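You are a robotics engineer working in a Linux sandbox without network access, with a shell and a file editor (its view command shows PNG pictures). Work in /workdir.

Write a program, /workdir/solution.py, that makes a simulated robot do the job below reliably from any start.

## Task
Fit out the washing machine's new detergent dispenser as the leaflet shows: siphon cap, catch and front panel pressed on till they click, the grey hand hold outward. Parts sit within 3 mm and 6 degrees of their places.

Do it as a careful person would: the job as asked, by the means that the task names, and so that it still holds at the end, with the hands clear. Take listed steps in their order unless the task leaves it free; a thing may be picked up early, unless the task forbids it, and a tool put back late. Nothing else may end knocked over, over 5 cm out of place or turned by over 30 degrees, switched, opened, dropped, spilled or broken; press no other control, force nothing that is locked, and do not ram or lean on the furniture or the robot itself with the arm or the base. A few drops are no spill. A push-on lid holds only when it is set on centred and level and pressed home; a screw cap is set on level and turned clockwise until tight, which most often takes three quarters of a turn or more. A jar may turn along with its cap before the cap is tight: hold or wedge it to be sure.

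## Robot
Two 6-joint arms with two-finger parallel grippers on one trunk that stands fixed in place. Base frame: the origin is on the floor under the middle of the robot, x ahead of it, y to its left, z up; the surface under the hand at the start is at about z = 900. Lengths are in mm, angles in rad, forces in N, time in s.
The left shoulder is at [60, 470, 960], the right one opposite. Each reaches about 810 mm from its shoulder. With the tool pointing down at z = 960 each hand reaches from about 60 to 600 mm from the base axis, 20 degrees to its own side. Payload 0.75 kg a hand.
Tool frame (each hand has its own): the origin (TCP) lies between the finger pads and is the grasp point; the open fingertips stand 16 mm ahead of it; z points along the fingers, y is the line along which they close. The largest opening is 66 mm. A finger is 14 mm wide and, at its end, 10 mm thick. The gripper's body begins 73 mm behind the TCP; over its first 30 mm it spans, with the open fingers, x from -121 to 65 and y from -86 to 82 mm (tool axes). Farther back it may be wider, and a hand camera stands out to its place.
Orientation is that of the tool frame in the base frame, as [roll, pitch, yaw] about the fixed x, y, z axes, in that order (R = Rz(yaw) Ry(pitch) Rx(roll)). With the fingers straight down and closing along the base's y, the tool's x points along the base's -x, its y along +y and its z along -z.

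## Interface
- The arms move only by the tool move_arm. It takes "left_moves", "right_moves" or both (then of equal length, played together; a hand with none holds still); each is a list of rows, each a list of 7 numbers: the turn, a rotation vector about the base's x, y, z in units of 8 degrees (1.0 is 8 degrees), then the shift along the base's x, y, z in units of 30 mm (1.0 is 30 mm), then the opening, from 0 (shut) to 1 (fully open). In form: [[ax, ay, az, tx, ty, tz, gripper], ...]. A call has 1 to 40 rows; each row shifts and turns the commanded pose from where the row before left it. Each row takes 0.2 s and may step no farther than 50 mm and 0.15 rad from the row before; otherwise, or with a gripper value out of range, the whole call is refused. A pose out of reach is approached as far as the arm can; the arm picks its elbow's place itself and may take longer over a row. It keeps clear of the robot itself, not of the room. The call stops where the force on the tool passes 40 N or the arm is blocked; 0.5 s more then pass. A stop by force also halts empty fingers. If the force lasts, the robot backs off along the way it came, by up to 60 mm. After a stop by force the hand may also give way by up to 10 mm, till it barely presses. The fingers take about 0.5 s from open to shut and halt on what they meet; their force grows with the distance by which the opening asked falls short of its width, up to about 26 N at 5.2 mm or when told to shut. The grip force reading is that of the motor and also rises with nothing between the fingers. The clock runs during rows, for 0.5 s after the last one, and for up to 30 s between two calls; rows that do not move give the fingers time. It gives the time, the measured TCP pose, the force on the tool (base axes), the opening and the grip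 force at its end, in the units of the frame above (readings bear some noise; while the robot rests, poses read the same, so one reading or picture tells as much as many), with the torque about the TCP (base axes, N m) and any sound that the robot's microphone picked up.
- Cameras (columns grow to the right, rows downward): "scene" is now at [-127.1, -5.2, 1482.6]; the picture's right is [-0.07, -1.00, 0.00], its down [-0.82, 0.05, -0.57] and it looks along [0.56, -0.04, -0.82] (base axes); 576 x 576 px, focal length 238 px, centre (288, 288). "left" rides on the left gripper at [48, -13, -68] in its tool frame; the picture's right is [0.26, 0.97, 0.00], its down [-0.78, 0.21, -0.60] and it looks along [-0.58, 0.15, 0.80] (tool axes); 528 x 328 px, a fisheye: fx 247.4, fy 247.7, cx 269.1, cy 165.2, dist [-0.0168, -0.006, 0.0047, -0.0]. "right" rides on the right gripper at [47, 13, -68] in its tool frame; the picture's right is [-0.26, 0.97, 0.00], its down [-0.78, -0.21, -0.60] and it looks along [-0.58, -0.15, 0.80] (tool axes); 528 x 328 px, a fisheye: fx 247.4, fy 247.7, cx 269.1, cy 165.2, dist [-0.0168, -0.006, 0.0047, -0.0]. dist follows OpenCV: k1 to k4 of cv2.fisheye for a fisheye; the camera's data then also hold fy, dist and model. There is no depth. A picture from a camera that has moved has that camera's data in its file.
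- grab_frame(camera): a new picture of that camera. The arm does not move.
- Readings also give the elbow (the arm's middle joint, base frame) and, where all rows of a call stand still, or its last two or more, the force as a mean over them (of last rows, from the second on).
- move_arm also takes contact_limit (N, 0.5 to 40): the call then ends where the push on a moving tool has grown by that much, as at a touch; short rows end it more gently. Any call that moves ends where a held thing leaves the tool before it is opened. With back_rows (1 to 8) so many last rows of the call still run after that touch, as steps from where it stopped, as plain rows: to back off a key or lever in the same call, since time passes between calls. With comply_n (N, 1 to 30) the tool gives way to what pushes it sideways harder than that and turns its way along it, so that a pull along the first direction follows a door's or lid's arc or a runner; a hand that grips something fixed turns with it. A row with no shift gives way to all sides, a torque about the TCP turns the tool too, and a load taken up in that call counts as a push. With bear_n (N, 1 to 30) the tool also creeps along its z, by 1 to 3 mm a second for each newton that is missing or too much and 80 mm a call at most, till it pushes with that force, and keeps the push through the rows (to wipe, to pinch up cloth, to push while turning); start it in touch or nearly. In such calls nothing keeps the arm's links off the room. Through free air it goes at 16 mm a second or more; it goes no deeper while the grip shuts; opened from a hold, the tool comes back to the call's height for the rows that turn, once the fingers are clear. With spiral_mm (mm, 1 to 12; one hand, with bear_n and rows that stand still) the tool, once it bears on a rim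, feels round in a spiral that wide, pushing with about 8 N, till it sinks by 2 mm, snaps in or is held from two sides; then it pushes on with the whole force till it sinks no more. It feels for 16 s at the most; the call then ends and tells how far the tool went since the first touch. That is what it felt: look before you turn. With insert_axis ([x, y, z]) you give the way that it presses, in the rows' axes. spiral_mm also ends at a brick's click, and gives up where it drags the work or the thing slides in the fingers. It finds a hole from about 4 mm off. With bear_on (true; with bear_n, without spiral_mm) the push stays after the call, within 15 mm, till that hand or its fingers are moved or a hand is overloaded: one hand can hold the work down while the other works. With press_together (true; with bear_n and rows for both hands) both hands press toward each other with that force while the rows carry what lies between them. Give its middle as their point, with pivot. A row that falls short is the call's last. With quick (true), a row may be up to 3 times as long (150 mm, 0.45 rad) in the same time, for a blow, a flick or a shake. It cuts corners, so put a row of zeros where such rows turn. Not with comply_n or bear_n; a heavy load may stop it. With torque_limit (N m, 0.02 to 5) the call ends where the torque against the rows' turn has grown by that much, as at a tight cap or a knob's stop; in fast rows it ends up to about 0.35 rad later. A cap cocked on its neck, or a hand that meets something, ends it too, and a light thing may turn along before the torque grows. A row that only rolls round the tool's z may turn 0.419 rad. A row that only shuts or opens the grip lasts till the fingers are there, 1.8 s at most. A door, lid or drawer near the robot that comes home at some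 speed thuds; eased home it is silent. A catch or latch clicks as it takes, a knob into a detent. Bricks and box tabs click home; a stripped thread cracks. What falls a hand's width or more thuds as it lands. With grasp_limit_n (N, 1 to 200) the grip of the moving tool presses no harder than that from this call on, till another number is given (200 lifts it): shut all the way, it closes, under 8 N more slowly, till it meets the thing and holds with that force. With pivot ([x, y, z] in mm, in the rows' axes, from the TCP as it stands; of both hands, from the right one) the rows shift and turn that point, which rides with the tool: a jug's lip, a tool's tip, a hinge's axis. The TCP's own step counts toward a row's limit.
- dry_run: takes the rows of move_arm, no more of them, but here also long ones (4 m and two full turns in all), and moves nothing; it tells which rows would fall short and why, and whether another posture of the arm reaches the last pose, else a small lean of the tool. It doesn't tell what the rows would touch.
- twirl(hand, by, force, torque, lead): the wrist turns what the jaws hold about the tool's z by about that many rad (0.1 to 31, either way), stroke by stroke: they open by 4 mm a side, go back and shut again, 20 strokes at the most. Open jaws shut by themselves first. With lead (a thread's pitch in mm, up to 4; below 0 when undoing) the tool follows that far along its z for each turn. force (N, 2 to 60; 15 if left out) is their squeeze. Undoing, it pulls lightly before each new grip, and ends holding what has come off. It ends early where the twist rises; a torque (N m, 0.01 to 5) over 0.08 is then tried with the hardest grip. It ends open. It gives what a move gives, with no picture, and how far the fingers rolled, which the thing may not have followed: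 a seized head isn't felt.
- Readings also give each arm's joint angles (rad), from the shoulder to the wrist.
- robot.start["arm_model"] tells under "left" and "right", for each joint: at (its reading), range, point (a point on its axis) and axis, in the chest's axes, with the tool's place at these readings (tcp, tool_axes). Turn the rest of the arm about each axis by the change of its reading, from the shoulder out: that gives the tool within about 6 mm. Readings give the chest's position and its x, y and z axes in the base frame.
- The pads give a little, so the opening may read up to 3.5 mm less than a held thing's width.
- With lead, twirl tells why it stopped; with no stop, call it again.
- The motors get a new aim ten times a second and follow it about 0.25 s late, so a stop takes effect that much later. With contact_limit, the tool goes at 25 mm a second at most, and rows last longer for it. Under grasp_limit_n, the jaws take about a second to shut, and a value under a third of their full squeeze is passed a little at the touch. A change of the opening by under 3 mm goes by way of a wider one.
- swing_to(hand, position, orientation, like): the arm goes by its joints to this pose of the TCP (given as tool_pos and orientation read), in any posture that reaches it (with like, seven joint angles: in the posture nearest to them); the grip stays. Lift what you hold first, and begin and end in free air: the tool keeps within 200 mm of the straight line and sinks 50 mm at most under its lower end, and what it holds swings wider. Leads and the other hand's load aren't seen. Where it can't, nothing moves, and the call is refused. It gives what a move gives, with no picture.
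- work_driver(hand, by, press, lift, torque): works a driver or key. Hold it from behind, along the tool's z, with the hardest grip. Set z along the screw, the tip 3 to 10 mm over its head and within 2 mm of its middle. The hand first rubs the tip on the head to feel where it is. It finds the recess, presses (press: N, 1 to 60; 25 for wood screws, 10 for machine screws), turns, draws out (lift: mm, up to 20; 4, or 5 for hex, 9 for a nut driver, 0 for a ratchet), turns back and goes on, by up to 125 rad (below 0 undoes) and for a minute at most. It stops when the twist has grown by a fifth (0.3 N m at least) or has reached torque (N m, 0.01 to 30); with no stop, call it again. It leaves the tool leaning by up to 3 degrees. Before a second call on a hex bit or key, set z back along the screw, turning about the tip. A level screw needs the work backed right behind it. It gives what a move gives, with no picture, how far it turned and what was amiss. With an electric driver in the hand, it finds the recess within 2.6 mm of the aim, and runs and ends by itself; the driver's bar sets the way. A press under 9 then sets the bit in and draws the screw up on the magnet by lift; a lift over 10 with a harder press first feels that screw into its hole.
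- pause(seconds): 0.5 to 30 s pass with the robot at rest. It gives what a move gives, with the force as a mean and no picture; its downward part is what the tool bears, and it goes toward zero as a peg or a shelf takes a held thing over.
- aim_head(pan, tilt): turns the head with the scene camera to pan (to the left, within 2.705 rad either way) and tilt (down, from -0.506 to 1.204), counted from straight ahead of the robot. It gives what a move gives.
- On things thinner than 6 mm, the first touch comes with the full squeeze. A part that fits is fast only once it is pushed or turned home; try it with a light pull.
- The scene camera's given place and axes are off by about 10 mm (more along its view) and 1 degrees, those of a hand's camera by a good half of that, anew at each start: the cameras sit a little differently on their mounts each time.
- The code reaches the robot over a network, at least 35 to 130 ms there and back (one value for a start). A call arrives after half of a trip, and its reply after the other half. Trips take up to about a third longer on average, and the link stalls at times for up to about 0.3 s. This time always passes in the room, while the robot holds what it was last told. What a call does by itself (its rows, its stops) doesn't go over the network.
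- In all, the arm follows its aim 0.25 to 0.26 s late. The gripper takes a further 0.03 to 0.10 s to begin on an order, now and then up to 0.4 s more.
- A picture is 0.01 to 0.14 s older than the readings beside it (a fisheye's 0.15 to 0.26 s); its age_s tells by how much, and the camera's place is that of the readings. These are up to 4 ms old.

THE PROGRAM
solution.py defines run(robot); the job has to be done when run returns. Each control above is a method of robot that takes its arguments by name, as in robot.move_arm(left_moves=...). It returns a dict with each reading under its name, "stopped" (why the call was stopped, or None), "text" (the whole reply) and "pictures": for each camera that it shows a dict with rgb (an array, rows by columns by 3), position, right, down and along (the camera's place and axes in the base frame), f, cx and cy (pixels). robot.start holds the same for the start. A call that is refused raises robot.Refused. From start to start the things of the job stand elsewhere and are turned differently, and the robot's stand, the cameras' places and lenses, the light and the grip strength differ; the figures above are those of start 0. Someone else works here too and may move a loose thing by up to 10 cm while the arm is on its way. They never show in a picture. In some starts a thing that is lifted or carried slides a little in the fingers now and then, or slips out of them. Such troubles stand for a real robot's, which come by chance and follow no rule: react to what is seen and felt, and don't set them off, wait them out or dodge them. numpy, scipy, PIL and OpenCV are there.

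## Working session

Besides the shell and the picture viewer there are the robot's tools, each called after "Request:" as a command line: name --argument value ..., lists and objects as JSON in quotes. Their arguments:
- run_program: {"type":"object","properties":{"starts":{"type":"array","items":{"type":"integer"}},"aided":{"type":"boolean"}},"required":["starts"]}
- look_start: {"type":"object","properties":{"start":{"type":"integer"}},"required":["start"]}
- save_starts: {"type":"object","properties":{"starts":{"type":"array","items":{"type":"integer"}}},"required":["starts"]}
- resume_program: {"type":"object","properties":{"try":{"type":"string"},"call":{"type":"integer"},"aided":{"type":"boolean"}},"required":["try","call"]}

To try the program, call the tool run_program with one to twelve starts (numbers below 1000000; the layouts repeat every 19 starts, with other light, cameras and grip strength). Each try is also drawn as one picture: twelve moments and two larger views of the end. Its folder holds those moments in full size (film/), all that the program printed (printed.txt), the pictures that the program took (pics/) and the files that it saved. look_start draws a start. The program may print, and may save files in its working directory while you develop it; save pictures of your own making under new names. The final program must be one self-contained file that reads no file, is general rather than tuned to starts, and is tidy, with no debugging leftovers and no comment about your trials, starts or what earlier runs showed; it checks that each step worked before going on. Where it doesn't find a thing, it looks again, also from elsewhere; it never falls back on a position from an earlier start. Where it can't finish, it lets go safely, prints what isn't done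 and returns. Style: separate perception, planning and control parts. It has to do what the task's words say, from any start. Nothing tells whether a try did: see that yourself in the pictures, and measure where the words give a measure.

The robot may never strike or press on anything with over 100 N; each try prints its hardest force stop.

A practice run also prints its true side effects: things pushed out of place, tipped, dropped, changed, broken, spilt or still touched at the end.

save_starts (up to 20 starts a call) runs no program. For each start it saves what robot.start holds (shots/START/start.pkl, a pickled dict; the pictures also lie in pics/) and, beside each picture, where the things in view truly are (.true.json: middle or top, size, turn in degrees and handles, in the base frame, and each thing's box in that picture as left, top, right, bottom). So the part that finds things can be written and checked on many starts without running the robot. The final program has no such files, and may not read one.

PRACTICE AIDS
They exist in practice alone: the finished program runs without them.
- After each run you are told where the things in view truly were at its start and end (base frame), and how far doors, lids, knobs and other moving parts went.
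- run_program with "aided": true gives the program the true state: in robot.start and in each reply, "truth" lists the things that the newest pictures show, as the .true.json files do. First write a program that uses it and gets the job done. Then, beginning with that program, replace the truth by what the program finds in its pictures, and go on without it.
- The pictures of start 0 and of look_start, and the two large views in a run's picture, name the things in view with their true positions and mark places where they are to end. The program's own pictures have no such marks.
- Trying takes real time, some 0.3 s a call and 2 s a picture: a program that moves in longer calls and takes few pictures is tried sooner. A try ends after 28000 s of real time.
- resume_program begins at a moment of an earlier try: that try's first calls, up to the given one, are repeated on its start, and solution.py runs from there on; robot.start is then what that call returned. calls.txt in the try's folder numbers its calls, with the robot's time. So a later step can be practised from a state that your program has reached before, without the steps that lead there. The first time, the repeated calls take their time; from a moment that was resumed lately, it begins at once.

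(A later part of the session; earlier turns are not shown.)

```bash
cd /workdir; cat src/h_task.py src/f_counter.py
```

```text
# =============================================================================
# Planning: grips and moves
# =============================================================================
# The dispenser stands where only one hand reaches it, and most parts where only the other
# does. So it is drawn along the counter to a bench: a place where the parts can be fitted.
# Parts that are in the way, or that can't be taken as they must be held, are set down
# elsewhere first. Costs are counted in such extra moves.
LEANS = np.array([0, 12, -12, 24, -24, 36, -36, 48, -48]) * DEG
HOVER = 32.0  # a hand comes straight down from this far over a grip
SLACK, RELEASE = 20.0, 10.0  # how much wider than a thing the fingers open, before and after
TOUCH_MARGIN, DRAG_MARGIN, ELBOW_ROOM = 5.0, 15.0, 40.0
UNREACHED = 6.0


@dataclass
class Move:
    """A hand takes a thing and brings it to a goal."""
    kind: Kind
    hand: str
    grip: np.ndarray  # the tool's pose in the thing's frame
    goal: np.ndarray  # the thing's pose on the counter, or in the dispenser's frame if it fits
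    fits: bool = False


@functools.cache
def grips_on(kind):
    """Tool poses in a thing's frame, by grip and by its like turns, and a cost for each grip."""
    tools, costs = [], []
    flips = (0,) if 180 in kind.turns else (0, 180)
    for (*point, closing), flip, lean in itertools.product(kind.holds, flips, LEANS):
        rotation = about(Z, (closing - 90 + flip) * DEG) @ about(Y, lean) @ DOWN
        tools.append(pose(rotation=about(Z, np.array(kind.turns) * DEG))
                     @ pose(point - rotation @ PAD, rotation))
        costs.append(0.3 * lean ** 2 + (kind is DISPENSER) * 0.002 * np.hypot(*point[:2]))
    return np.array(tools), np.array(costs)[:, None]


def strain(hand, tools, rise=HOVER):
    """The cost of working at tool poses and rise over them: high with the arm stretched."""
    joints = joints_for(hand, np.stack([tools, shifted(tools, rise * Z)]))
    room, elbow = room_in(joints).min(0), joints[..., 2].min(0)
    return np.where(room > 0.08, (0.62 / elbow) ** 5 + 0.01 / (room + 0.01), np.inf)


def grip_costs(kind, hand, places, rise=HOVER):
    """The cost of each grip and turn on a thing at each of some places."""
    tools, costs = grips_on(kind)
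    total = np.full((len(places), *tools.shape[:2]), np.inf)
    near = length(places[:, :3, 3] - SHOULDER[hand]) < 700 + kind.shape.radius
    total[near] = costs + strain(hand, places[near, None, None] @ tools, rise)
    return total


@functools.cache
def seat_hindrance(kind):
    """Infinite for the grips and turns with which a part can't be left in its seat."""
    balls = carried(pose(kind.seat) @ grips_on(kind)[0], hand_balls(kind.width + RELEASE))
    gaps = [gaps_to(DISPENSER, pose(), balls), balls[..., 2] - balls[..., 3] - 10]
    gaps += [gaps_to(part, pose(part.seat), balls) for part in PARTS[:PARTS.index(kind) + 1]]
    return np.where(np.min(gaps, axis=(0, -1)) > 2, 0, np.inf)


def places_on_counter(kind, edge, depth, ys, yaws):
    """A grid of places where a thing stands safely behind the counter's edge."""
    places = on_counter(*np.meshgrid(edge + np.arange(45, depth, 25), ys, np.array(yaws) * DEG))
    places = places.reshape(-1, 4, 4)
    return places[apply(places, kind.shape.corners)[..., 0].min(1) > edge + 12]


def slide(start, ends, count=13):
    """The poses on the way from a place on the counter to one or many others."""
    share = np.linspace(0, 1, count)
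    x, y = (start[i, 3] + (ends[..., i, 3, None] - start[i, 3]) * share for i in (0, 1))
    return on_counter(x, y, yaw_of(start) + wrapped(yaw_of(ends) - yaw_of(start))[..., None] * share)


def floor_gap(kind, places, points):
    """How far the nearest of some points stays from a thing's footprint at each place."""
    local = apply(inverse(places), points)[..., :2]
    return length(local - np.clip(local, *kind.shape.bounds[:, :2])).min(-1)


def footprint(kind, places):
    """Points all round a thing's footprint at one place or many."""
    low, high = kind.shape.bounds[:, :2]
    xs, ys = (np.linspace(a, b, 2 + int((b - a) / 25)) for a, b in zip(low, high))
    ring = [(x, y, 5) for x in xs for y in ys if x in xs[[0, -1]] or y in ys[[0, -1]]]
    return apply(places, ring)


class Planner:
    """Chooses the next move from where everything stands now."""

    def __init__(self, world, edge):
        self.world, self.edge = world, edge
        self.benches = places_on_counter(DISPENSER, edge, 200, range(-360, 300, 30), range(0, 360, 15))
        self.bench_seats = {(kind, hand): self.seat_costs(kind, hand, self.benches).min(-1)
                            for kind in PARTS for hand in HANDS}
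        self.spots = {}

    @staticmethod
    def seat_costs(kind, hand, benches):
        costs = grip_costs(kind, hand, benches @ pose(kind.seat), kind.entry + 15)
        return 2 * costs + seat_hindrance(kind)

    def next_move(self, counter, parts):
        """A move toward fitting these parts in turn, or None if there is none."""
        self.parts = parts
        self.obstacles = {hand: Obstacles(self.world, counter, hand, other_arm=False)
                          for hand in HANDS}
        self.takes = {(kind, hand): self._take_costs(kind, hand)
                      for kind in (DISPENSER, *parts) for hand in HANDS}
        moves = (self._first_move(bench, drag) for bench, drag in self._best_benches())
        return next((move for move in itertools.islice(moves, 30) if move), None)

    # ---- Taking
    def _hindrance(self, kind, hand, tools, opening, without=()):
        """What other things cost a hand at these tool poses, and how near each comes."""
        gaps = self.obstacles[hand].gaps(carried(tools, hand_balls(opening)))
        gaps = {other: gap for other, gap in gaps.items() if other not in without}
        cost = 0
        for other, gap in gaps.items():
            if other is kind or other == "counter":
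                cost += np.where(gap < 2, np.inf, 0)
            else:
                cost += np.where(gap < TOUCH_MARGIN, 1.5 if other in self.parts else np.inf,
                                 0.3 * ramp(-gap, -20, -TOUCH_MARGIN))
        return cost, gaps

    def _take_costs(self, kind, hand):
        """The cost of each grip and turn; a hand that holds something has only the one it has."""
        world, grips = self.world, grips_on(kind)[0]
        if world.things[kind].parent in HANDS or world.held_by(hand):
            apart = np.abs(grips @ world.local(kind) - np.eye(4))[..., :3, :3].sum((-1, -2))
            return np.where((apart == apart.min()) & (world.held_by(hand) is kind), 0, np.inf)
        place = world.place(kind)
        costs = grip_costs(kind, hand, place[None])[0]
        reached = np.isfinite(costs)
        costs[reached] += self._hindrance(kind, hand, place @ grips_on(kind)[0][reached],
                                          kind.width + SLACK)[0]
        return costs

    def _unless_blocked(self, move, keep_free, bench, waiting):
        """The move itself, or one that clears away a part that the hand would touch."""
        kind, tool = move.kind, self.world.place(move.kind) @ move.grip
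        gaps = self._hindrance(kind, move.hand, tool, kind.width + SLACK, (kind,))[1]
        blockers = [other for other in self.parts if gaps.get(other, np.inf) < TOUCH_MARGIN]
        if not blockers or self.world.held_by(move.hand):
            return move
        hand = carried(tool, hand_balls(kind.width + SLACK))[:, :3]
        keep_free = np.vstack([keep_free, hand[hand[:, 2] < COUNTER + 110]])
        return self._set_aside(blockers[0], keep_free, bench, (*waiting, kind))

    # ---- The bench
    def _outlook(self, kind, benches, seats):
        """What it will cost to fit a part at each bench, given the costs at its seat."""
        takes = {hand: self.takes[kind, hand].min(-1) for hand in HANDS}
        seat = apply(benches, kind.seat)
        options = [UNREACHED + length(seat - self.world.place(kind)[:3, 3]) / 200]
        for hand in HANDS:
            options.append((takes[hand] + seats[hand]).min(-1))
            if kind is not FLAP:
                options += [1.2 + takes[hand].min() + seats[hand].min(-1),
                            2.5 + takes[OTHER[hand]].min() + seats[hand].min(-1)]
        return np.min(options, axis=0)

    def _best_benches(self):
        """Benches with the drag that leads there (None: it stands there), the cheapest first."""
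        here = self.world.place(DISPENSER)
        stay = sum(self._outlook(kind, here[None], {
            hand: self.seat_costs(kind, hand, here[None]).min(-1) for hand in HANDS})[0]
            for kind in self.parts)
        costs = sum(self._outlook(kind, self.benches, {
            hand: self.bench_seats[kind, hand] for hand in HANDS}) for kind in self.parts)
        costs += 0.8 + 0.001 * length(self.benches[:, :3, 3] - here[:3, 3])
        costs += 0.15 * np.abs(wrapped(yaw_of(self.benches) - yaw_of(here)))
        for kind, gap in self._swept(self.benches).items():
            costs += np.where(gap < 0, 1.1 if kind in self.parts else np.inf,
                              0.3 * ramp(-gap, -20, 0))
        checked = [(stay, here, None)]
        for index in np.argsort(costs):
            while checked and checked[0][0] <= costs[index]:
                yield checked.pop(0)[1:]
            if costs[index] == np.inf:
                return
            cost, drag = self._drag(self.benches[index])
            if drag:
                checked.append((costs[index] + cost, drag.goal, drag))
                checked.sort(key=lambda option: option[0])

    def _swept(self, benches):
        """The room to spare between each obstacle and the dispenser on its way to benches."""
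        obstacles, ways = self.obstacles["left"], slide(self.world.place(DISPENSER), benches)
        ring = footprint(DISPENSER, ways)
        gaps = {kind: floor_gap(DISPENSER, ways, footprint(kind, obstacles.things[kind]))
                for kind in (STAND, *self.parts) if self.world.things[kind].parent is None}
        gaps["clutter"] = obstacles.counter.distance(ring).min(-1)
        gaps["edge"] = ring[..., 0].min(-1) - self.edge + 25
        margins = np.linspace(0, 4 * DRAG_MARGIN, ways.shape[-3])
        return {obstacle: (gap - np.minimum(np.maximum(gap[..., :1] - 3, margins),
                                            DRAG_MARGIN))[..., 1:].min(-1)
                for obstacle, gap in gaps.items()}

    def _drag(self, bench):
        """The cost of the best grip for drawing the dispenser to a bench, and that move."""
        best, grips = (np.inf, None), grips_on(DISPENSER)[0][:, 0]
        way = slide(self.world.place(DISPENSER), bench, 7)
        for hand in HANDS:
            costs = self.takes[DISPENSER, hand][:, 0].copy()
            usable = np.isfinite(costs)
            costs[usable] += strain(hand, bench @ grips[usable])
            for index in np.argsort(costs)[:6]:
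                if costs[index] >= best[0]:
                    break
                tools = way @ grips[index]
                cost = costs[index] + strain(hand, tools[1:-1], 0).max() / 2 + self._hindrance(
                    None, hand, tools, DISPENSER.width + SLACK, (DISPENSER, *PARTS))[0].max()
                if cost < best[0] and np.abs(np.diff(joints_for(hand, tools)[:, 5])).max() < 2:
                    best = cost, Move(DISPENSER, hand, grips[index], bench)
        return best

    def _first_move(self, bench, drag):
        way = slide(self.world.place(DISPENSER), bench)
        keep_free = footprint(DISPENSER, way).reshape(-1, 3)
        if drag is None:
            return self._toward_seat(self.parts[0], keep_free, bench)
        blockers = [kind for kind, gap in self._swept(bench).items() if gap < 0]
        if not blockers:
            return self._unless_blocked(drag, keep_free, bench, ())
        moves = (self._set_aside(kind, keep_free, bench) for kind in blockers)
        return next((move for move in moves if move), None)

    # ---- The parts
    def _toward_seat(self, kind, keep_free, bench):
        """Fit a part, or else set it down where it can be taken as its seat needs."""
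        best, grips = (np.inf, None), grips_on(kind)[0]
        for hand in HANDS:
            seats, takes = self.seat_costs(kind, hand, bench[None])[0], self.takes[kind, hand]
            seats += self._hindrance(None, hand, bench @ pose(kind.seat) @ grips,
                                     kind.width + RELEASE, (DISPENSER, STAND, *PARTS))[0]
            costs = takes[:, :, None] + seats[:, None]
            grip, taken, left = np.unravel_index(costs.argmin(), costs.shape)
            if costs.min() < best[0]:
                goal = pose(kind.seat) @ grips[grip, left] @ inverse(grips[grip, taken])
                best = costs.min(), Move(kind, hand, grips[grip, taken], goal, fits=True)
        if best[0] > 1.5:
            move = self._set_aside(kind, keep_free, bench, under=best[0] - 1.2)
            if move:
                return move
        return best[1] and self._unless_blocked(best[1], keep_free, bench, ())

    def _spots(self, kind):
        """Places to set a part down, and the cost of each hand's grips there."""
        if kind not in self.spots:
            spots = places_on_counter(kind, self.edge, 280, range(-780, 400, 30),
                                      range(0, 360 // len(kind.turns), 30))
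            self.spots[kind] = spots, {hand: grip_costs(kind, hand, spots) for hand in HANDS}
        return self.spots[kind]

    def _set_aside(self, kind, keep_free, bench, waiting=(), under=np.inf):
        """A move of a part to a free place from which it is cheap to fit, or None."""
        if kind in waiting or kind is FLAP:  # the flap can't stand without its stand
            return None
        (spots, grip_cost), grips = self._spots(kind), grips_on(kind)[0]
        obstacles = self.obstacles["left"]
        later = np.min([(grip_cost[hand].min(-1)
                         + self.seat_costs(kind, hand, bench[None]).min(-1)).min(-1)
                        for hand in HANDS], axis=0)
        taken = np.vstack([keep_free] + [footprint(other, place) for other, place
                                         in obstacles.things.items() if other is not kind])
        room = np.minimum(floor_gap(kind, spots, taken),
                          obstacles.counter.distance(footprint(kind, spots)).min(-1))
        room[floor_gap(DISPENSER, bench, spots[:, None, :3, 3]) < 1] = 0
        costs = np.minimum(later, UNREACHED) + np.where(room < 25, np.inf, ramp(-room, -ELBOW_ROOM, -25))
        costs += 0.001 * length(spots[:, :3, 3] - self.world.place(kind)[:3, 3])
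        costs = np.array([costs[:, None] + self.takes[kind, hand].min(-1) + grip_cost[hand].min(-1)
                          for hand in HANDS])
        for index in np.argsort(costs, axis=None)[:200]:
            side, spot, grip = np.unravel_index(index, costs.shape)
            if not costs[side, spot, grip] < under:
                break
            hand = HANDS[side]
            tool = spots[spot] @ grips[grip, grip_cost[hand][spot, grip].argmin()]
            if self._hindrance(None, hand, tool, kind.width + SLACK, (kind,))[0] < 1:
                held = grips[grip, self.takes[kind, hand][grip].argmin()]
                move = Move(kind, hand, held, tool @ inverse(held))
                return self._unless_blocked(move, keep_free, bench, waiting)
        return None


class Counter:
    """Where the counter ends and what else stands on it, as a scene picture shows it.

    A thing can only be as high as the picture shows no wood along its upright."""
    PACE = 10.0
    LOW, HIGH = np.array([150, -1000, COUNTER]), np.array([900, 900, COUNTER + 450])
    LIP = 8.0  # the counter's front face makes it seem to reach this much nearer
    FLAT, LOW_THING, TALL_THING = 2, 9, 29  # heights, in cells

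    def __init__(self, world, picture):
        from_base = inverse(world.camera("scene"))
        for kind in world.things:
            picture.explained |= picture.cover(
                apply(from_base @ world.place(kind), kind.shape.outline), 4)
        known = picture.explained
        wood, cloth = (cv2.medianBlur(np.float32(picture.share[colour]), 3)
                       for colour in ("wood", "cloth"))
        plainly = cv2.erode(np.uint8((wood + cloth < 0.35) & ~known), np.ones((4, 4))) > 0
        wood, cloth = wood > 0.6, cloth > 0.6
        other = cv2.morphologyEx(np.uint8(~wood & ~cloth & ~known), cv2.MORPH_CLOSE, np.ones((7, 7)))
        other = cv2.morphologyEx(other, cv2.MORPH_OPEN, np.ones((4, 4))) > 0
        other &= (cv2.dilate(np.uint8(plainly), np.ones((25, 13))) > 0) & ~known

        axes = [np.arange(low, high, self.PACE) for low, high in zip(self.LOW, self.HIGH)]
        cells = np.stack(np.meshgrid(*axes, indexing="ij"), -1)
        pixels = picture.project(apply(from_base, cells))
        bare = picture.read(wood | known, pixels[:, np.abs(axes[1] + 100) < 300, 0]).mean(1)
        first = np.argmax((bare > 0.5)[:-7] & (np.convolve(bare, np.ones(8), "valid") > 4))
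        self.edge = axes[0][first + 2] + self.LIP - self.PACE * (
            0.5 + np.minimum(2 * bare[max(first - 1, 0):first + 2], 1).sum())

        height = np.logical_and.accumulate(picture.read(other, pixels), axis=2).sum(2)
        tall = cv2.dilate(np.uint8(height > self.LOW_THING), np.ones((9, 9))) > 0
        height[tall & (height > self.FLAT)] = self.TALL_THING
        height = np.maximum(height, self.FLAT * picture.read(cloth & ~known, pixels[:, :, 0]))
        height[axes[0] < self.edge + 30] = 0
        free = np.arange(len(axes[2])) >= height[..., None]
        self.room = distance_transform_edt(free, self.PACE) - self.PACE / 2

    def distance(self, points):
        """How far the points are from all that stands on the counter besides the job's things."""
        cell = np.clip(np.rint((points - self.LOW) / self.PACE), 0, np.array(self.room.shape) - 1)
        return self.room[tuple(np.moveaxis(cell.astype(int), -1, 0))]
```

```bash
cd /workdir; cat src/e_world.py
```

```text
# =============================================================================
# Perception: what is where
# =============================================================================
JOINT_ERROR = np.diag((np.array([1.2, 1.0, 1.0, 2.0, 1.5, 2.0]) * DEG) ** 2)
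PLAY = spread(1.3, 0.45 * DEG)  # what the joints' errors leave unexplained, anew in each posture
VIEW_NOISE = spread(0.25, 0.15 * DEG)
WORK_AREA = ((230, 700), (-900, 420))
HELD_DOUBT = spread((0.7, 0.7, 1.0), 1.2 * DEG)  # at the pads, in the tool's axes
SLID_DOUBT = spread((3, 0.7, 5), np.array([1.2, 10, 1.2]) * DEG)
SEATED_DOUBT = spread(2, 3 * DEG)
PUSHED_DOUBT = spread((2.5, 2.5, 0), (0, 0, 1.5 * DEG))
TOUCHED_DOUBT = PUSHED_DOUBT / 8


def found_doubt(kind):
    """The doubt in the place of a thing that was just found or set down on the counter."""
    aside = 5 + kind.shape.radius / 12
    return spread((aside, aside, 0.4), np.array([0.4, 0.4, 8]) * DEG)


class Belief:
    """A joint Gaussian over small corrections, in named blocks of six numbers."""

    def __init__(self, names):
        self.block = {name: np.arange(6 * i, 6 * i + 6) for i, name in enumerate(names)}
        self.mean = np.zeros(6 * len(names))
        self.covariance = np.zeros((len(self.mean), len(self.mean)))

    def __getitem__(self, name):
        return self.mean[self.block[name]]

    def set(self, name, step):
        self.mean[self.block[name]] = step

    def fade(self, name, covariance, keep=0.0):
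        """Keep only a share of what is known of a block and add new doubt."""
        block = self.block[name]
        self.mean[block] *= keep
        self.covariance[block] *= keep
        self.covariance[:, block] *= keep
        self.covariance[np.ix_(block, block)] += covariance

    def predict(self, function, names):
        """The pose that a function of these blocks gives, its covariance and its slopes."""
        value, slopes = function(), np.zeros((6, len(self.mean)))
        for index in np.concatenate([self.block[name] for name in names]):
            self.mean[index] += 1e-5
            slopes[:, index] = step_between(value, function()) / 1e-5
            self.mean[index] -= 1e-5
        return value, slopes @ self.covariance @ slopes.T + VIEW_NOISE, slopes

    def learn(self, guess, prior, slopes, match):
        """Go by a match. After a poor one, which may be wrong, part of the doubt stays."""
        gain = self.covariance @ slopes.T @ np.linalg.inv(prior)
        trust = ramp(match.quality, 0.3, SURE_FIT)
        self.mean += gain @ step_between(guess, match.place)
        self.covariance -= trust * gain @ (prior - match.covariance) @ gain.T


@dataclass
class Thing:
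    parent: object  # None for the counter, a hand's name, or the dispenser
    anchor: np.ndarray  # its pose in the parent's frame, before the belief's correction
    seen: int = 0  # close looks that agreed since it was last moved


class World:
    """The true poses of hands, cameras and things, learnt from readings and pictures."""

    def __init__(self, start):
        self.belief = Belief([(what, hand) for what in ("joints", "play", "mount") for hand in HANDS]
                             + ["scene", STAND, *KINDS])
        self.things, self.reading, self.opening, self.mount = {}, {}, {}, {}
        self.lost = set(KINDS)  # what has to be searched for
        self.wood = {camera: [] for camera in (*HANDS, "scene")}
        self.finger_looks = dict.fromkeys(HANDS, 0)
        self.scene = None
        self.feel(start)
        for hand in HANDS:
            camera = Picture(hand, start["pictures"][hand]).read_pose
            self.mount[hand] = inverse(self.reading[hand]) @ camera
            self.belief.fade(("joints", hand), JOINT_ERROR)
            self.belief.fade(("play", hand), PLAY)
            self.belief.fade(("mount", hand),
                             turned_spread(spread((5, 5, 10), 0.5 * DEG), self.mount[hand]))

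    # ---- Poses
    def true_tool(self, hand, reading):
        joints = joints_for(hand, reading)
        return nudged(tool_at(hand, joints + self.belief["joints", hand]), self.belief["play", hand])

    def reading_for(self, hand, tool):
        """What the arm reads when its tool truly has this pose."""
        joints = joints_for(hand, nudged(tool, -self.belief["play", hand]))
        return tool_at(hand, joints - self.belief["joints", hand])

    def tool(self, hand):
        return self.true_tool(hand, self.reading[hand])

    def camera(self, name):
        if name == "scene":
            return nudged(self.scene, self.belief["scene"])
        return self.tool(name) @ nudged(self.mount[name], self.belief["mount", name])

    def local(self, kind):
        """A thing's pose in its parent's frame."""
        return nudged(self.things[kind].anchor, self.belief[kind])

    def place(self, kind):
        parent = self.things[kind].parent
        if parent is None:
            return self.local(kind)
        return (self.tool(parent) if parent in HANDS else self.place(parent)) @ self.local(kind)

    def _blocks(self, item):
        """The blocks of the belief that the pose of a camera or a thing depends on."""
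        if item in HANDS:
            return [("joints", item), ("play", item), ("mount", item)]
        if item in self.things:
            return [item] + self._blocks(self.things[item].parent)
        return [] if item is None else [item]

    # ---- Events
    def feel(self, reply):
        """Take in the readings of a reply."""
        for hand in HANDS:
            rotation = Rotation.from_euler("xyz", reply[f"{hand}_orientation"]).as_matrix()
            self._read(hand, pose(reply[f"{hand}_tool_pos"], rotation))
            self.opening[hand] = reply[f"{hand}_opening"]

    def _read(self, hand, reading):
        if hand in self.reading:
            step = step_between(self.reading[hand], reading)
            keep = np.exp(-(length(step[:3]) + 200 * length(step[3:])) / 120)
            self.belief.fade(("play", hand), (1 - keep ** 2) * PLAY, keep)
            self.belief.fade(("joints", hand), (1 - keep) * 0.002 * JOINT_ERROR, 1.0)
        self.reading[hand] = reading

    def put(self, kind, parent, anchor, doubt):
        """Start afresh with a thing; the doubt is given in the parent's axes."""
        self.things[kind] = Thing(parent, anchor)
        self.belief.fade(kind, doubt)

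    def loosen(self, kind, doubt):
        self.belief.fade(kind, doubt, keep=1.0)

    def attach(self, kind, hand, grip):
        """The fingers have shut on a thing: it lies square between the pads."""
        planned = inverse(grip)
        strayed = step_between(planned, inverse(self.tool(hand)) @ self.place(kind))
        self.put(kind, hand, nudged(planned, strayed * (1, 0, 1, 0, 1, 0)), HELD_DOUBT)

    def detach(self, kind, seat=None):
        """A thing was let go, on the counter or at a seat in the dispenser's frame."""
        if seat is None:
            place = self.place(kind)
            self.put(kind, None, on_counter(*place[:2, 3], yaw_of(place)), found_doubt(kind))
        else:
            self.put(kind, DISPENSER, seat, SEATED_DOUBT)
            self.loosen(DISPENSER, PUSHED_DOUBT)

    def forget(self, kind):
        """A thing is not where it was. It is kept in mind only for what sits in it."""
        self.lost.add(kind)
        if self.held_by(kind) is None:
            del self.things[kind]

    def held_by(self, holder):
        return next((kind for kind, thing in self.things.items() if thing.parent == holder), None)

    # ---- Looking
    def develop(self, camera, data):
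        """Make a picture ready for use."""
        picture = Picture(camera, data)
        if camera != "scene":
            self._read(camera, picture.read_pose @ inverse(self.mount[camera]))
        elif self.scene is None or length(step_between(self.scene, picture.read_pose)[3:]) > 0.01:
            self.scene = picture.read_pose
            self.belief.fade("scene", turned_spread(spread((8, 8, 15), DEG), self.scene))
        picture.balance(self._wood_tint(picture))
        if camera != "scene" and self.finger_looks[camera] < 3 and self.opening[camera] > 60:
            self._see_fingers(picture)
        return picture

    def _wood_tint(self, picture):
        """The wood is the warmest common tint among all that this camera saw of the counter."""
        spots = on_counter(*np.meshgrid(np.arange(380, 700, 12), np.arange(-800, 400, 12)), 0)
        spots = apply(inverse(self.camera(picture.name)), spots[..., :3, 3].reshape(-1, 3))
        pixels = picture.project(spots)
        pixels = pixels[picture.shows(pixels) & (picture.read(picture.shade, pixels) > 0.5)]
        self.wood[picture.name].append(picture.read(picture.tint, pixels))
        tints = np.concatenate(self.wood[picture.name])
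        tints = tints[np.abs(tints[:, 1]) < 0.2]
        if len(tints) < 50:
            return -WHITE_TINT
        return np.median(tints[tints[:, 0] < np.percentile(tints[:, 0], 15) + 0.08], axis=0)

    def _see_fingers(self, picture):
        """Learn how the camera sits on its hand from the outline of the fingers."""
        hand = picture.name
        guess, prior, slopes = self.belief.predict(
            lambda: inverse(nudged(self.mount[hand], self.belief["mount", hand])), [("mount", hand)])
        edges = finger_edges(self.opening[hand])
        match = match_shape(picture, lambda _: edges, "dark", guess, prior)
        if match.quality > 0.65:
            self.belief.learn(guess, prior, slopes, match)
            self.finger_looks[hand] += 1

    def hidden(self, camera, eye, points, but, tool=None):
        """Which points the hands and all things but one hide from a camera at eye.
        With tool, the camera's own hand is taken to stand there."""
        hidden = np.zeros(len(points), bool)
        for hand in HANDS:
            own = hand == camera
            to_tool = inverse(tool if own and tool is not None else self.tool(hand))
            holds = but in self.things and self.things[but].parent == hand
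            hidden |= hand_hides(apply(to_tool, points), apply(to_tool, eye), self.opening[hand],
                                 0.6 if own else 1.0 if holds else 4.0, body=not own)
        for kind in self.things.keys() - {but}:
            ends = apply(inverse(self.place(kind)), np.vstack([eye, points]))
            hidden |= kind.shape.crosses(ends[1:], ends[0] + 0 * points, 0.5)
        return hidden

    def _edges(self, picture, kind, place):
        """The edges that a picture should show of a thing at a place before its camera."""
        camera = self.camera(picture.name)
        edges = kind.shape.edges_from(inverse(place)[:3, 3])
        points = apply(place, edges.point)
        apart = kind.shape.spacing * picture.focal[0] / length(points)
        stations = np.floor(np.cumsum(np.minimum(apart / 2.5, 1)))
        keep = (np.diff(stations, prepend=-1) > 0) & picture.shows(picture.project(points), -20)
        edges, points = edges[keep], apply(camera, points[keep])
        return edges[~self.hidden(picture.name, camera[:3, 3], points, kind)]

    def _fit(self, picture, kind, guess, prior):
        return match_shape(picture, functools.partial(self._edges, picture, kind), kind.colour,
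                           guess, prior)

    def _match(self, picture, kind):
        """Fit a thing near where it is believed to be; also gives what learn needs."""
        blocks = dict.fromkeys(self._blocks(picture.name) + self._blocks(kind))
        guess, prior, slopes = self.belief.predict(
            lambda: inverse(self.camera(picture.name)) @ self.place(kind), blocks)
        return guess, prior, slopes, self._fit(picture, kind, guess, prior)

    def follow_held(self, picture, kind):
        """See how a part lies in the fingers now; False if it isn't there. Each look starts
        from how it was gripped or last slid, as the same view again tells nothing new."""
        thing = self.things[kind]
        from_tool = inverse(self.camera(picture.name)) @ self.tool(thing.parent)

        def fit(doubt):
            prior = turned_spread(levered_spread(doubt, thing.anchor[:3, 3] - PAD), from_tool)
            return self._fit(picture, kind, from_tool @ thing.anchor, prior)

        match = fit(HELD_DOUBT)
        if match.merit < 0.8 or match.surprise > 5:
            slid = fit(SLID_DOUBT)
            if slid.merit > max(match.merit + 0.04, GOOD_FIT):
                match, thing.anchor = slid, inverse(from_tool) @ slid.place
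        self.belief.set(kind, step_between(thing.anchor, inverse(from_tool) @ match.place))
        self.last=match
        return match.merit > 0.7 * GOOD_FIT

    def _hand_hold(self, picture, match):
        camera = self.camera(picture.name)
        return hand_hold_agrees(picture, match.place, lambda points: self.hidden(
            picture.name, camera[:3, 3], apply(camera, points), PANEL))

    def in_sight(self, picture, kind):
        """The share of a thing that a picture should show from close by."""
        camera = self.camera(picture.name)
        points = apply(self.place(kind), kind.shape.point[::len(kind.shape.point) // 40])
        seen = apply(inverse(camera), points)
        shown = picture.shows(picture.project(seen)) & (length(seen) < 250 + 2 * kind.shape.radius)
        return (shown & ~self.hidden(picture.name, camera[:3, 3], points, kind)).mean()

    def track(self, picture, kind):
        """Correct the belief by a thing, if it is about where it is believed to be."""
        thing = self.things[kind]
        if thing.parent in HANDS and kind is not DISPENSER:
            return self.follow_held(picture, kind)
        *prediction, match = self._match(picture, kind)
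        found = match.merit > GOOD_FIT and match.count >= 15 and match.surprise < 28
        if kind is PANEL and self._hand_hold(picture, match) < -0.45:
            found = False
        if found:
            self.belief.learn(*prediction, match)
            thing.seen += picture.name != "scene"
        return found

    def locate(self, picture, kind):
        """Track a thing, or search round its place if that fails or it was not yet seen closely."""
        thing = self.things[kind]
        if thing.parent is not None:
            return self.track(picture, kind)
        place = self.place(kind)
        if thing.seen and self.track(picture, kind):
            return True
        x, y = place[:2, 3]
        return self.find(picture, kind, ((x - 140, x + 140), (y - 140, y + 140)))

    def find(self, picture, kind, area=WORK_AREA):
        """Search an area of the counter for a thing, wherever it was believed to be."""
        from_base = inverse(self.camera(picture.name))
        ignored = picture.share["dark"] > 0.5
        for other in self.things.keys() - {kind, STAND}:
            if other.colour == kind.colour:
                ignored |= picture.cover(apply(from_base @ self.place(other), other.shape.outline), 2)
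        top, best = 0, self._snapshot()
        before = self.place(kind) if kind in self.things else np.zeros((4, 4))
        places = likely_places(picture, from_base, kind, pose(kind.rest * Z), area, ignored)
        for place, flip in itertools.product(places, (0,) if 180 in kind.turns else (0, np.pi)):
            self.put(kind, None, place @ pose(rotation=about(Z, flip)), found_doubt(kind))
            self._stand_under(kind)
            match = self._match(picture, kind)[-1]
            rating = match.merit + picture.filling(
                apply(match.place, kind.shape.outline), kind.colour, ignored)
            if kind is PANEL:
                rating += 0.3 * self._hand_hold(picture, match)
            rating += 0.08 * self.place(kind)[:3, 0] @ before[:3, 0] * (180 not in kind.turns)
            if rating > top and match.merit > (0.2 if picture.name == "scene" else GOOD_FIT):
                top, best = rating, self._snapshot()
        self.things, self.belief.mean, self.belief.covariance = best
        if top:
            self.lost.discard(kind)
            self.track(picture, kind)
            self._stand_under(kind)
        return top > 0

    def adjust_scene(self, picture, rough):
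        """Learn how the head's camera sits from things that it showed at rough places, now
        that they have been seen closely. One that seems to have been moved is left out."""
        shifts = {kind: (self.place(kind) - place)[:3, 3] for kind, place in rough.items()
                  if kind in KINDS and kind in self.things and self.things[kind].seen}
        for kind, shift in shifts.items():
            if length(shift - np.median(list(shifts.values()), axis=0)) < 30:
                self.track(picture, kind)

    def _snapshot(self):
        return dict(self.things), self.belief.mean.copy(), self.belief.covariance.copy()

    def _stand_under(self, kind):
        """A flap that is upright on the counter is in its stand."""
        if kind is FLAP:
            place = self.place(FLAP)
            self.put(STAND, None, on_counter(*place[:2, 3], yaw_of(place)), found_doubt(STAND))
```

```bash
cd /workdir; cat src/d_pictures.py; cat dev/harness.py dev/build.py
```

```text
# =============================================================================
# Perception: pictures
# =============================================================================
# For each colour, the mix of white-balanced red, green and blue that sets it off.
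MIXES = {"blue": (-0.5, 0, 0.5), "green": (-0.45, 0.9, -0.45), "purple": (0, -0.9, 0.9),
         "white": (-1.36, 0, 1.8), "dark": (-0.3, -0.3, -0.3)}
WHITE_TINT = np.array([0.28, -0.03])  # white against the wood: blueness and greenness
GOOD_FIT, SURE_FIT = 0.5, 0.82


def ramp(value, low, high):
    return np.clip((value - low) / (high - low), 0, 1)


class Picture:
    """One picture with its lens. Points are given in the camera's frame."""

    def __init__(self, name, data):
        self.name = name
        axes = np.array([data["right"], data["down"], data["along"]], float).T
        self.read_pose = pose(data["position"], Rotation.from_matrix(axes).as_matrix())
        self.focal = np.array([data["f"], data.get("fy", data["f"])])
        self.centre = np.array([data["cx"], data["cy"]])
        self.bend = data.get("dist")
        self.rgb = cv2.GaussianBlur(data["rgb"].astype(np.float32), (0, 0), 0.6)
        self.size = np.array(self.rgb.shape[1::-1])
        red, green, blue = np.moveaxis(np.log(self.rgb + 6), -1, 0)
        self.tint = np.stack([blue - red, green - (red + blue) / 2], -1)
        self.shade = self.rgb.mean(-1)
        self.shade /= np.percentile(self.shade, 80)
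        self.share, self.layers, self.used = {}, {}, False
        self.explained = np.zeros(self.shade.shape, bool)  # pixels of the job's own things

    def balance(self, wood):
        """Sort the pixels into colours, given the tint of the counter's wood."""
        u, v = np.moveaxis(self.tint - wood, -1, 0).astype(np.float32)
        lit = ramp(self.shade, 0.3, 0.45)
        plain, bluish = lit * (1 - ramp(np.abs(v), 0.08, 0.18)), ramp(np.abs(u), 0.07, 0.15)
        self.share = {"wood": plain * (1 - bluish),
                      "white": plain * bluish * (u > 0) * (1 - ramp(u, 0.5, 0.7)),
                      "blue": ramp(u, 0.5, 0.85) * ramp(v, -0.25, -0.15),
                      "green": ramp(v, 0.15, 0.4) * ramp(u, 0, 0.15),
                      "purple": ramp(-v, 0.12, 0.25) * ramp(u, 0.2, 0.35),
                      "cloth": ramp(-v, 0.12, 0.25) * (1 - ramp(u, 0.2, 0.35)),
                      "dark": 1 - lit}
        u, v = wood + WHITE_TINT
        around = cv2.GaussianBlur(self.rgb.mean(-1), (0, 0), 8) + 0.3 * np.percentile(self.rgb, 80)
        balanced = self.rgb * np.exp([u / 2, -v, -u / 2]) * 1.3 / around[..., None]
        self.layers = {colour: np.dstack([balanced @ mix, self.shade]).astype(np.float32)
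                       for colour, mix in MIXES.items()}

    def project(self, points):
        if self.bend is None:
            return points[..., :2] / np.maximum(points[..., 2:], 1) * self.focal + self.centre
        radius = length(points[..., :2]) + 1e-9
        angle = np.arctan2(radius, points[..., 2])
        angle = np.where(angle < 1.07, angle * np.polyval([*self.bend[::-1], 1], angle ** 2), 9)
        return points[..., :2] * (angle / radius)[..., None] * self.focal + self.centre

    def shows(self, pixels, border=3):
        return ((pixels >= border) & (pixels < self.size - 1 - border)).all(-1)

    def read(self, layer, pixels):
        """A layer's values at the nearest pixels."""
        column, row = np.moveaxis(np.clip(pixels + 0.5, 0, self.size - 1).astype(int), -1, 0)
        return layer[row, column]

    def cover(self, points, grow=0):
        """The pixels inside the hull of some points."""
        mask = np.zeros(self.shade.shape, np.uint8)
        pixels = self.project(points)
        pixels = pixels[self.shows(pixels, -300)]
        if len(pixels) > 2:
            cv2.fillConvexPoly(mask, cv2.convexHull(np.rint(pixels).astype(np.int32)), 1)
        return cv2.dilate(mask, np.ones((2 * grow + 1, 2 * grow + 1))) > 0

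    def filling(self, points, colour, ignored):
        """How well a colour fills the hull of some points, with bare wood all round it."""
        inside, around = self.cover(points), self.cover(points, 5) & ~self.cover(points, 1)
        inside, around = inside & ~ignored, around & ~ignored
        own, wood = self.share[colour], self.share["wood"]
        return own[inside].sum() / (inside.sum() + 1) + (wood - own)[around].sum() / (around.sum() + 1)


def hand_hold_agrees(picture, place, hidden):
    """Up to 1 if the panel, placed so, has its grey hand hold where the picture has it, and
    down to -1 if that is on the other side. hidden tells which points other things hide."""
    eye, vote = inverse(place)[:3, 3], 0.0
    for side in (-1, 1):
        facing = side * eye[0] > 0.3 * eye[2]
        if side * eye[0] < -0.12 * eye[2]:
            continue
        spots = ((13.5, 55), (9, 20)) if facing else ((13, 57), (0, 68))
        lines = apply(place, np.array([[(side * x, y, z) for y in range(-42, 43, 6)] for x, z in spots]))
        pixels = picture.project(lines)
        hold, white = picture.read(picture.shade, pixels)
        telling = (picture.shows(pixels) & ~hidden(lines.reshape(-1, 3)).reshape(2, -1)).all(0)
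        grey = ramp(-hold / (white + 0.01), -0.85, -0.65) * (1 - picture.read(picture.share["wood"], pixels[0]))
        vote -= side * (2 * grey - 1)[telling & (white > 0.3)].sum() / len(telling)
    return np.clip(vote, -1, 1)


class Probe:
    """Where the picture has edges, across each edge of a shape placed before the camera."""

    def __init__(self, picture, edges, colour, place, reach):
        points = apply(place, edges.point)
        pixels = picture.project(points)
        shown = picture.shows(pixels)
        edges, points, pixels = edges[shown], points[shown], pixels[shown]
        self.count = len(edges)
        if not self.count:
            return
        # How each pixel moves when its point moves along the camera's axes.
        flow = (picture.project(points[:, None] + 0.01 * np.eye(3)) - pixels[:, None]) / 0.01
        along, inward = (np.einsum("ij,ijk->ik", way @ place[:3, :3].T, flow)
                         for way in (edges.tangent, edges.inward))
        along = unit(along)
        across = along[:, ::-1] * (-1, 1)
        across *= np.where((across * inward).sum(1) < 0, -1, 1)[:, None]
        by_shift = np.einsum("ijk,ik->ij", flow, across)
        # The last column lets all outlines swell or shrink a little, as blur makes them.
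        self.slopes = np.c_[by_shift, np.cross(points - place[:3, 3], by_shift), np.ones(len(edges))]

        stations = np.arange(-reach - 1, reach + 1.1, 0.5)
        lines = pixels[:, None] + stations[:, None] * across[:, None]
        profile = sum(cv2.remap(picture.layers[colour], np.float32(lines + side * along[:, None]),
                                None, cv2.INTER_LINEAR, borderMode=cv2.BORDER_REPLICATE)
                      for side in (-1.5, 0, 1.5)) / 3
        tinted, shaded = np.moveaxis(profile[:, 2:] - profile[:, :-2], -1, 0)
        outermost, of_top = edges.outermost[:, None], edges.of_top[:, None]
        lit_top = of_top & (colour == "white")
        inner = np.where(lit_top, np.maximum(shaded, -0.3 * shaded), 0.6 * np.abs(shaded))
        rise = np.where(outermost, np.maximum(tinted, 0) + 0.3 * np.abs(shaded), inner)
        before, here, after = rise[:, :-2], rise[:, 1:-1], rise[:, 2:]
        peak = (here > before) & (here >= after)
        between_stations = 0.25 * (before - after) / np.minimum(before + after - 2 * here, -1e-6)
        self.offsets = np.where(peak, stations[2:-2] + between_stations, 0)
        self.strength = np.where(peak, here ** 2 / (here ** 2 + 0.04 ** 2), 0)
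        self.telling = edges.outermost | (edges.of_top & (colour == "white"))

    def likelihood(self, step, width):
        miss = self.offsets - (self.slopes @ step)[:, None]
        return self.strength * np.exp(-0.5 * (miss / width) ** 2)


@dataclass
class Match:
    """How well a shape fits a picture."""
    place: np.ndarray  # in the camera's frame
    covariance: np.ndarray
    quality: float  # about the share of its outlines that lie on edges of the picture
    surprise: float  # squared standard deviations from the guess
    count: int

    @property
    def merit(self):
        return self.quality - 0.002 * self.surprise


def fit_edges(picture, edges, colour, guess, prior, place, widths):
    """Draw a shape from place onto the picture's edges, looking ever less widely for them."""
    known = np.diag(np.full(7, 0.25 ** -2))
    known[:6, :6] = np.linalg.inv(prior)
    for width in widths:
        probe = Probe(picture, edges, colour, place, np.ceil(2.5 * width))
        if probe.count < 8:
            return Match(place, prior, 0, 0, 0)
        step, strayed = np.zeros(7), np.r_[step_between(guess, place), 0]
        for _ in range(5):
            likelihood = probe.likelihood(step, width)
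            total = likelihood.sum(1)
            weight = total / (total + 0.25) * np.where(probe.telling, 1, 0.4) / (2 * width ** 2)
            target = (likelihood * probe.offsets).sum(1) / (total + 1e-9)
            weighted = probe.slopes.T * weight
            information = weighted @ probe.slopes + known
            step = np.linalg.solve(information, weighted @ target - known @ strayed)
        place = nudged(place, step[:6])
    agreement = probe.likelihood(step, 1.0).max(1)[probe.telling]
    strayed = step_between(guess, place)
    return Match(place, np.linalg.inv(information)[:6, :6], agreement.sum() / (len(agreement) + 2),
                 strayed @ known[:6, :6] @ strayed, probe.count)


def match_shape(picture, edges_at, colour, guess, prior):
    """The best fit near a guess; edges_at gives the edges in sight for a place."""
    def best_from(starts, edges, widths):
        few = edges[::len(edges) // 150 + 1]
        rough = max((fit_edges(picture, few, colour, guess, prior, start, widths)
                     for start in starts), key=lambda match: match.merit)
        edges = edges_at(rough.place)
        return fit_edges(picture, edges, colour, guess, prior, rough.place, (1.5, 1, 0.8)), edges

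    edges = edges_at(guess)
    if len(edges) < 8:
        return Match(guess, prior, 0, 0, 0)
    steps = np.random.default_rng(0).multivariate_normal(np.zeros(6), prior, 24)
    starts = np.array([guess] + [nudged(guess, 1.2 * step) for step in steps])
    pixels = picture.project(apply(starts, edges.point[::max(1, len(edges) // 12)]))
    doubt = np.median(length(pixels[1:] - pixels[0]))
    widths = (6, 3.5, 2, 1.2) if doubt > 5 else (3.5, 2, 1.2)
    match, edges = best_from(starts[:int(np.clip(1.5 * doubt, 2, 25))], edges, widths)
    # A fit may catch on the wrong one of some parallel edges, so try it shifted along them.
    while doubt > 4 and match.count and match.quality < SURE_FIT:
        hops = [shifted(match.place, axis * hop * np.sqrt(axis @ prior[:3, :3] @ axis))
                for axis in match.place[:3, :3].T for hop in (-1.8, -1.1, -0.5, 0.5, 1.1, 1.8)]
        other, edges = best_from(hops, edges, widths[-3:])
        if other.merit < match.merit + 0.02:
            break
        match = other
    return match


def likely_places(picture, from_base, kind, rest, area, ignored, count=3):
    """Places in an area of the counter where a thing, resting so, would cover its colour
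    and little more. Pixels that are ignored tell nothing either way."""
    shape, own = kind.shape, picture.share[kind.colour] * ~ignored
    pace = np.clip(shape.radius / 14, 3, 8)
    spots = np.stack(np.meshgrid(*(np.arange(low, high, pace) for low, high in area),
                                 COUNTER + apply(rest, shape.middle)[2]), -1).reshape(-1, 3)
    pixels = picture.project(apply(from_base, spots))
    spots = spots[picture.shows(pixels) & (picture.read(own, pixels) > 0.4)]
    if not len(spots):
        return []

    inside = apply(rest, shape.samples(36, inset=1.5 if kind.colour != "white" else 2.5))
    inside = inside[inside[:, 2] > 3 * kind.rest]
    corners = apply(rest, shape.corners)
    low, high = corners.min(0), corners.max(0)
    gap = 3 + 1.5 * np.median(length(apply(from_base, spots))) / picture.focal[0]
    ring = np.array([(x, y, z) for z in (0, high[2]) for x, y in itertools.product(
        *(np.linspace(a - gap, b + gap, 5) for a, b in zip(low[:2], high[:2])))
        if not (low[0] - gap < x < high[0] + gap and low[1] - gap < y < high[1] + gap)])
    inner = np.where(ignored, 0.3, own)
    outer = np.where(ignored, -0.1, 0.3 * picture.share["wood"] - own)

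    yaws = np.arange(0, np.pi, max(5 * DEG, 1.5 * pace / length(high - low) * 2))
    scores = np.zeros((len(yaws), len(spots)))
    for score, yaw in zip(scores, yaws):
        places = from_base @ on_counter(spots[:, 0], spots[:, 1], yaw)
        pixels = picture.project(apply(places, inside))
        score += np.where(picture.shows(pixels), picture.read(inner, pixels), 0.3).mean(1)
        good = score > 0.45
        around = picture.read(outer, picture.project(apply(places[good], ring)))
        score[good] += around.reshape(-1, 2, len(ring) // 2).max(1).mean(1)
    found = []
    while len(found) < count and scores.max() > 0.5:
        turned, at = np.unravel_index(scores.argmax(), scores.shape)
        found.append(on_counter(*spots[at, :2], yaws[turned]) @ rest)
        alike = np.abs(wrapped(2 * (yaws - yaws[turned]))) < 50 * DEG
        scores[np.ix_(alike | (len(kind.turns) > 2), length(spots - spots[at]) < 25)] = 0
    return found



# ---- dev harness
import pickle,time,traceback,json
np.set_printoptions(suppress=True,precision=1,linewidth=190)
class Recorder:
    def __init__(s,robot):
        s.robot=robot; s.Refused=robot.Refused; s.start=robot.start; s.log=[('start',{},s.slim(robot.start))]; s.truth={t['name']:t for t in robot.start.get('truth',[])}; s.last=robot.start; s.n=0; s.fresh=[]
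    def slim(s,r):
        r=dict(r)
        if 'pictures' in r: r['pictures']={c:{**p,'rgb':cv2.imencode('.png',p['rgb'],[cv2.IMWRITE_PNG_COMPRESSION,1])[1]} for c,p in r['pictures'].items()}
        return r
    def note(s,name,r):
        if name=='grab_frame': s.fresh=r.get('truth',[]); s.moved(); s.truth.update({t['name']:t for t in s.fresh})
        else:
            s.last=r; extra=[l for l in r['text'].split('\n') if not l.startswith(('time_s','left_','right_','chest','head pan','stops so far','left joints allow','right joints allow'))]
            if extra or r['stopped']: say('!!',r['stopped'],extra)
    def moved(s):
        for t in s.fresh:
            o=s.truth.get(t['name'])
            if o and 'centre' in t and not (WORLD and any(TN[k] in t['name'] and (th.parent is not None or k in TOUCHED) for k,th in WORLD[0].things.items())):
                d=np.array(t['centre'])-o['centre']; dy=wrapped((t.get('yaw',0)-o.get('yaw',0))*DEG)/DEG
                if length(d)>5 or abs(dy)>8 and 'siphon' not in t['name']: say('!! TRUTH',t['name'],'moved',d,round(dy),'to',np.array(t['centre']))
        for k in list(TOUCHED):
            if tr_of(s.fresh,k): TOUCHED.discard(k)
    def __getattr__(s,name):
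        def call(**k):
            r=getattr(s.robot,name)(**k); s.log.append((name,k,s.slim(r))); s.n+=1; s.note(name,r)
            return r
        return call
WORLD=[]; TOUCHED=set(); REC=None; OUT=None; EVENTS=[]; PICS=None
def say(*a):
    text=' '.join(' '.join(str(x).split()) for x in a).replace('[ ','[')
    if DEPTH[0]==0 and not text.startswith('!!'): EVENTS.append((REC.n,'say',[text],{}))
    print(f"[{REC.n} t={REC.last['time_s']:.0f}]",text,file=OUT,flush=True)
DEPTH=[0]
def _enc(a):
    if isinstance(a,Kind): return ('K',a.name)
    if isinstance(a,Picture): return ('P',a.name,a.n)
    if isinstance(a,dict) and ('rgb' in a or 'time_s' in a): return ('R',)
    if isinstance(a,dict): return ('D',[(_enc(k),v) for k,v in a.items()])
    return ('V',a)
def _hook():
    track0=World.track
    def track(self,picture,kind,*a,**k):
        m0=World._match; got=[]; A0=self.things[kind].anchor
        def m(self,*a,**k): r=m0(self,*a,**k); got.append(r); return r
        World._match=m
        try: ok=track0(self,picture,kind,*a,**k)
        finally: World._match=m0
        g,pr,sl,ma=got[-1] if got else (inverse(self.camera(picture.name))@self.tool(self.things[kind].parent)@A0,0,0,self.last)
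        e=tr_err(self,REC.fresh,kind) if REC.fresh else None
        if e is not None and kind is not DISPENSER and self.things[kind].parent is not None and tr_of(REC.fresh,DISPENSER) and length((self.place(kind)-self.place(DISPENSER))[:2,3])<150: e=f'{e} rel {e-tr_err(self,REC.fresh,DISPENSER)}'
        say(f'see {picture.name[0]} {kind.name[:5]} {"ok" if ok else "NO"} q={ma.quality:.2f} s={ma.surprise:.0f} n={ma.count} d={length(ma.place[:3,3]):.0f}',*([] if e is None else ['err',e]),*(['step',step_between(g,ma.place)*K6] if ma.surprise>8 or self.things[kind].anchor is not A0 else []))
        if PICS is not None: PICS(self,picture,kind,ma)
        return ok
    World.track=track
    def wrap(name):
        f=getattr(World,name)
        def g(self,*a,**k):
            if DEPTH[0]==0: EVENTS.append((REC.n,name,[_enc(x) for x in a],k))
            DEPTH[0]+=1
            try: r=f(self,*a,**k)
            finally: DEPTH[0]-=1
            if name=='develop': r.n=REC.n
            if name=='__init__': WORLD.append(self)
            if name=='detach': TOUCHED.add(a[0])
            return r
        setattr(World,name,g)
    for name in ('__init__','feel','develop','track','locate','find','put','attach','detach','loosen','adjust_scene','seat','forget','find_fallen','recheck'):
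        if hasattr(World,name): wrap(name)
def run(robot):
    global REC,OUT
    OUT=open('log.txt','w'); REC=Recorder(robot); _hook(); t=time.process_time()
    try: job(REC)
    except Exception: print(''.join(traceback.format_exc().split('\n')[-8:])[-500:]); traceback.print_exc(file=OUT)
    print('cpu',round(time.process_time()-t))
    pickle.dump(REC.log,open('log.pkl','wb')); pickle.dump(EVENTS,open('events.pkl','wb'))
import glob,sys
src=''.join(open(f).read() for f in sorted(glob.glob('/workdir/src/*.py')))
if len(sys.argv)==1: out=src.rstrip()+'\n'
else:
    out=src.replace('def run(robot)','def job(robot)')+'\nimport sys,glob\n'+open('/workdir/dev/tools.py').read()+'\n'+open('/workdir/dev/harness.py').read()
    if sys.argv[1]!='dev': out+=open(sys.argv[1]).read()
open('/workdir/solution.py','w').write(out); compile(out,'s','exec'); print(len(out.split('\n')),'lines')
```

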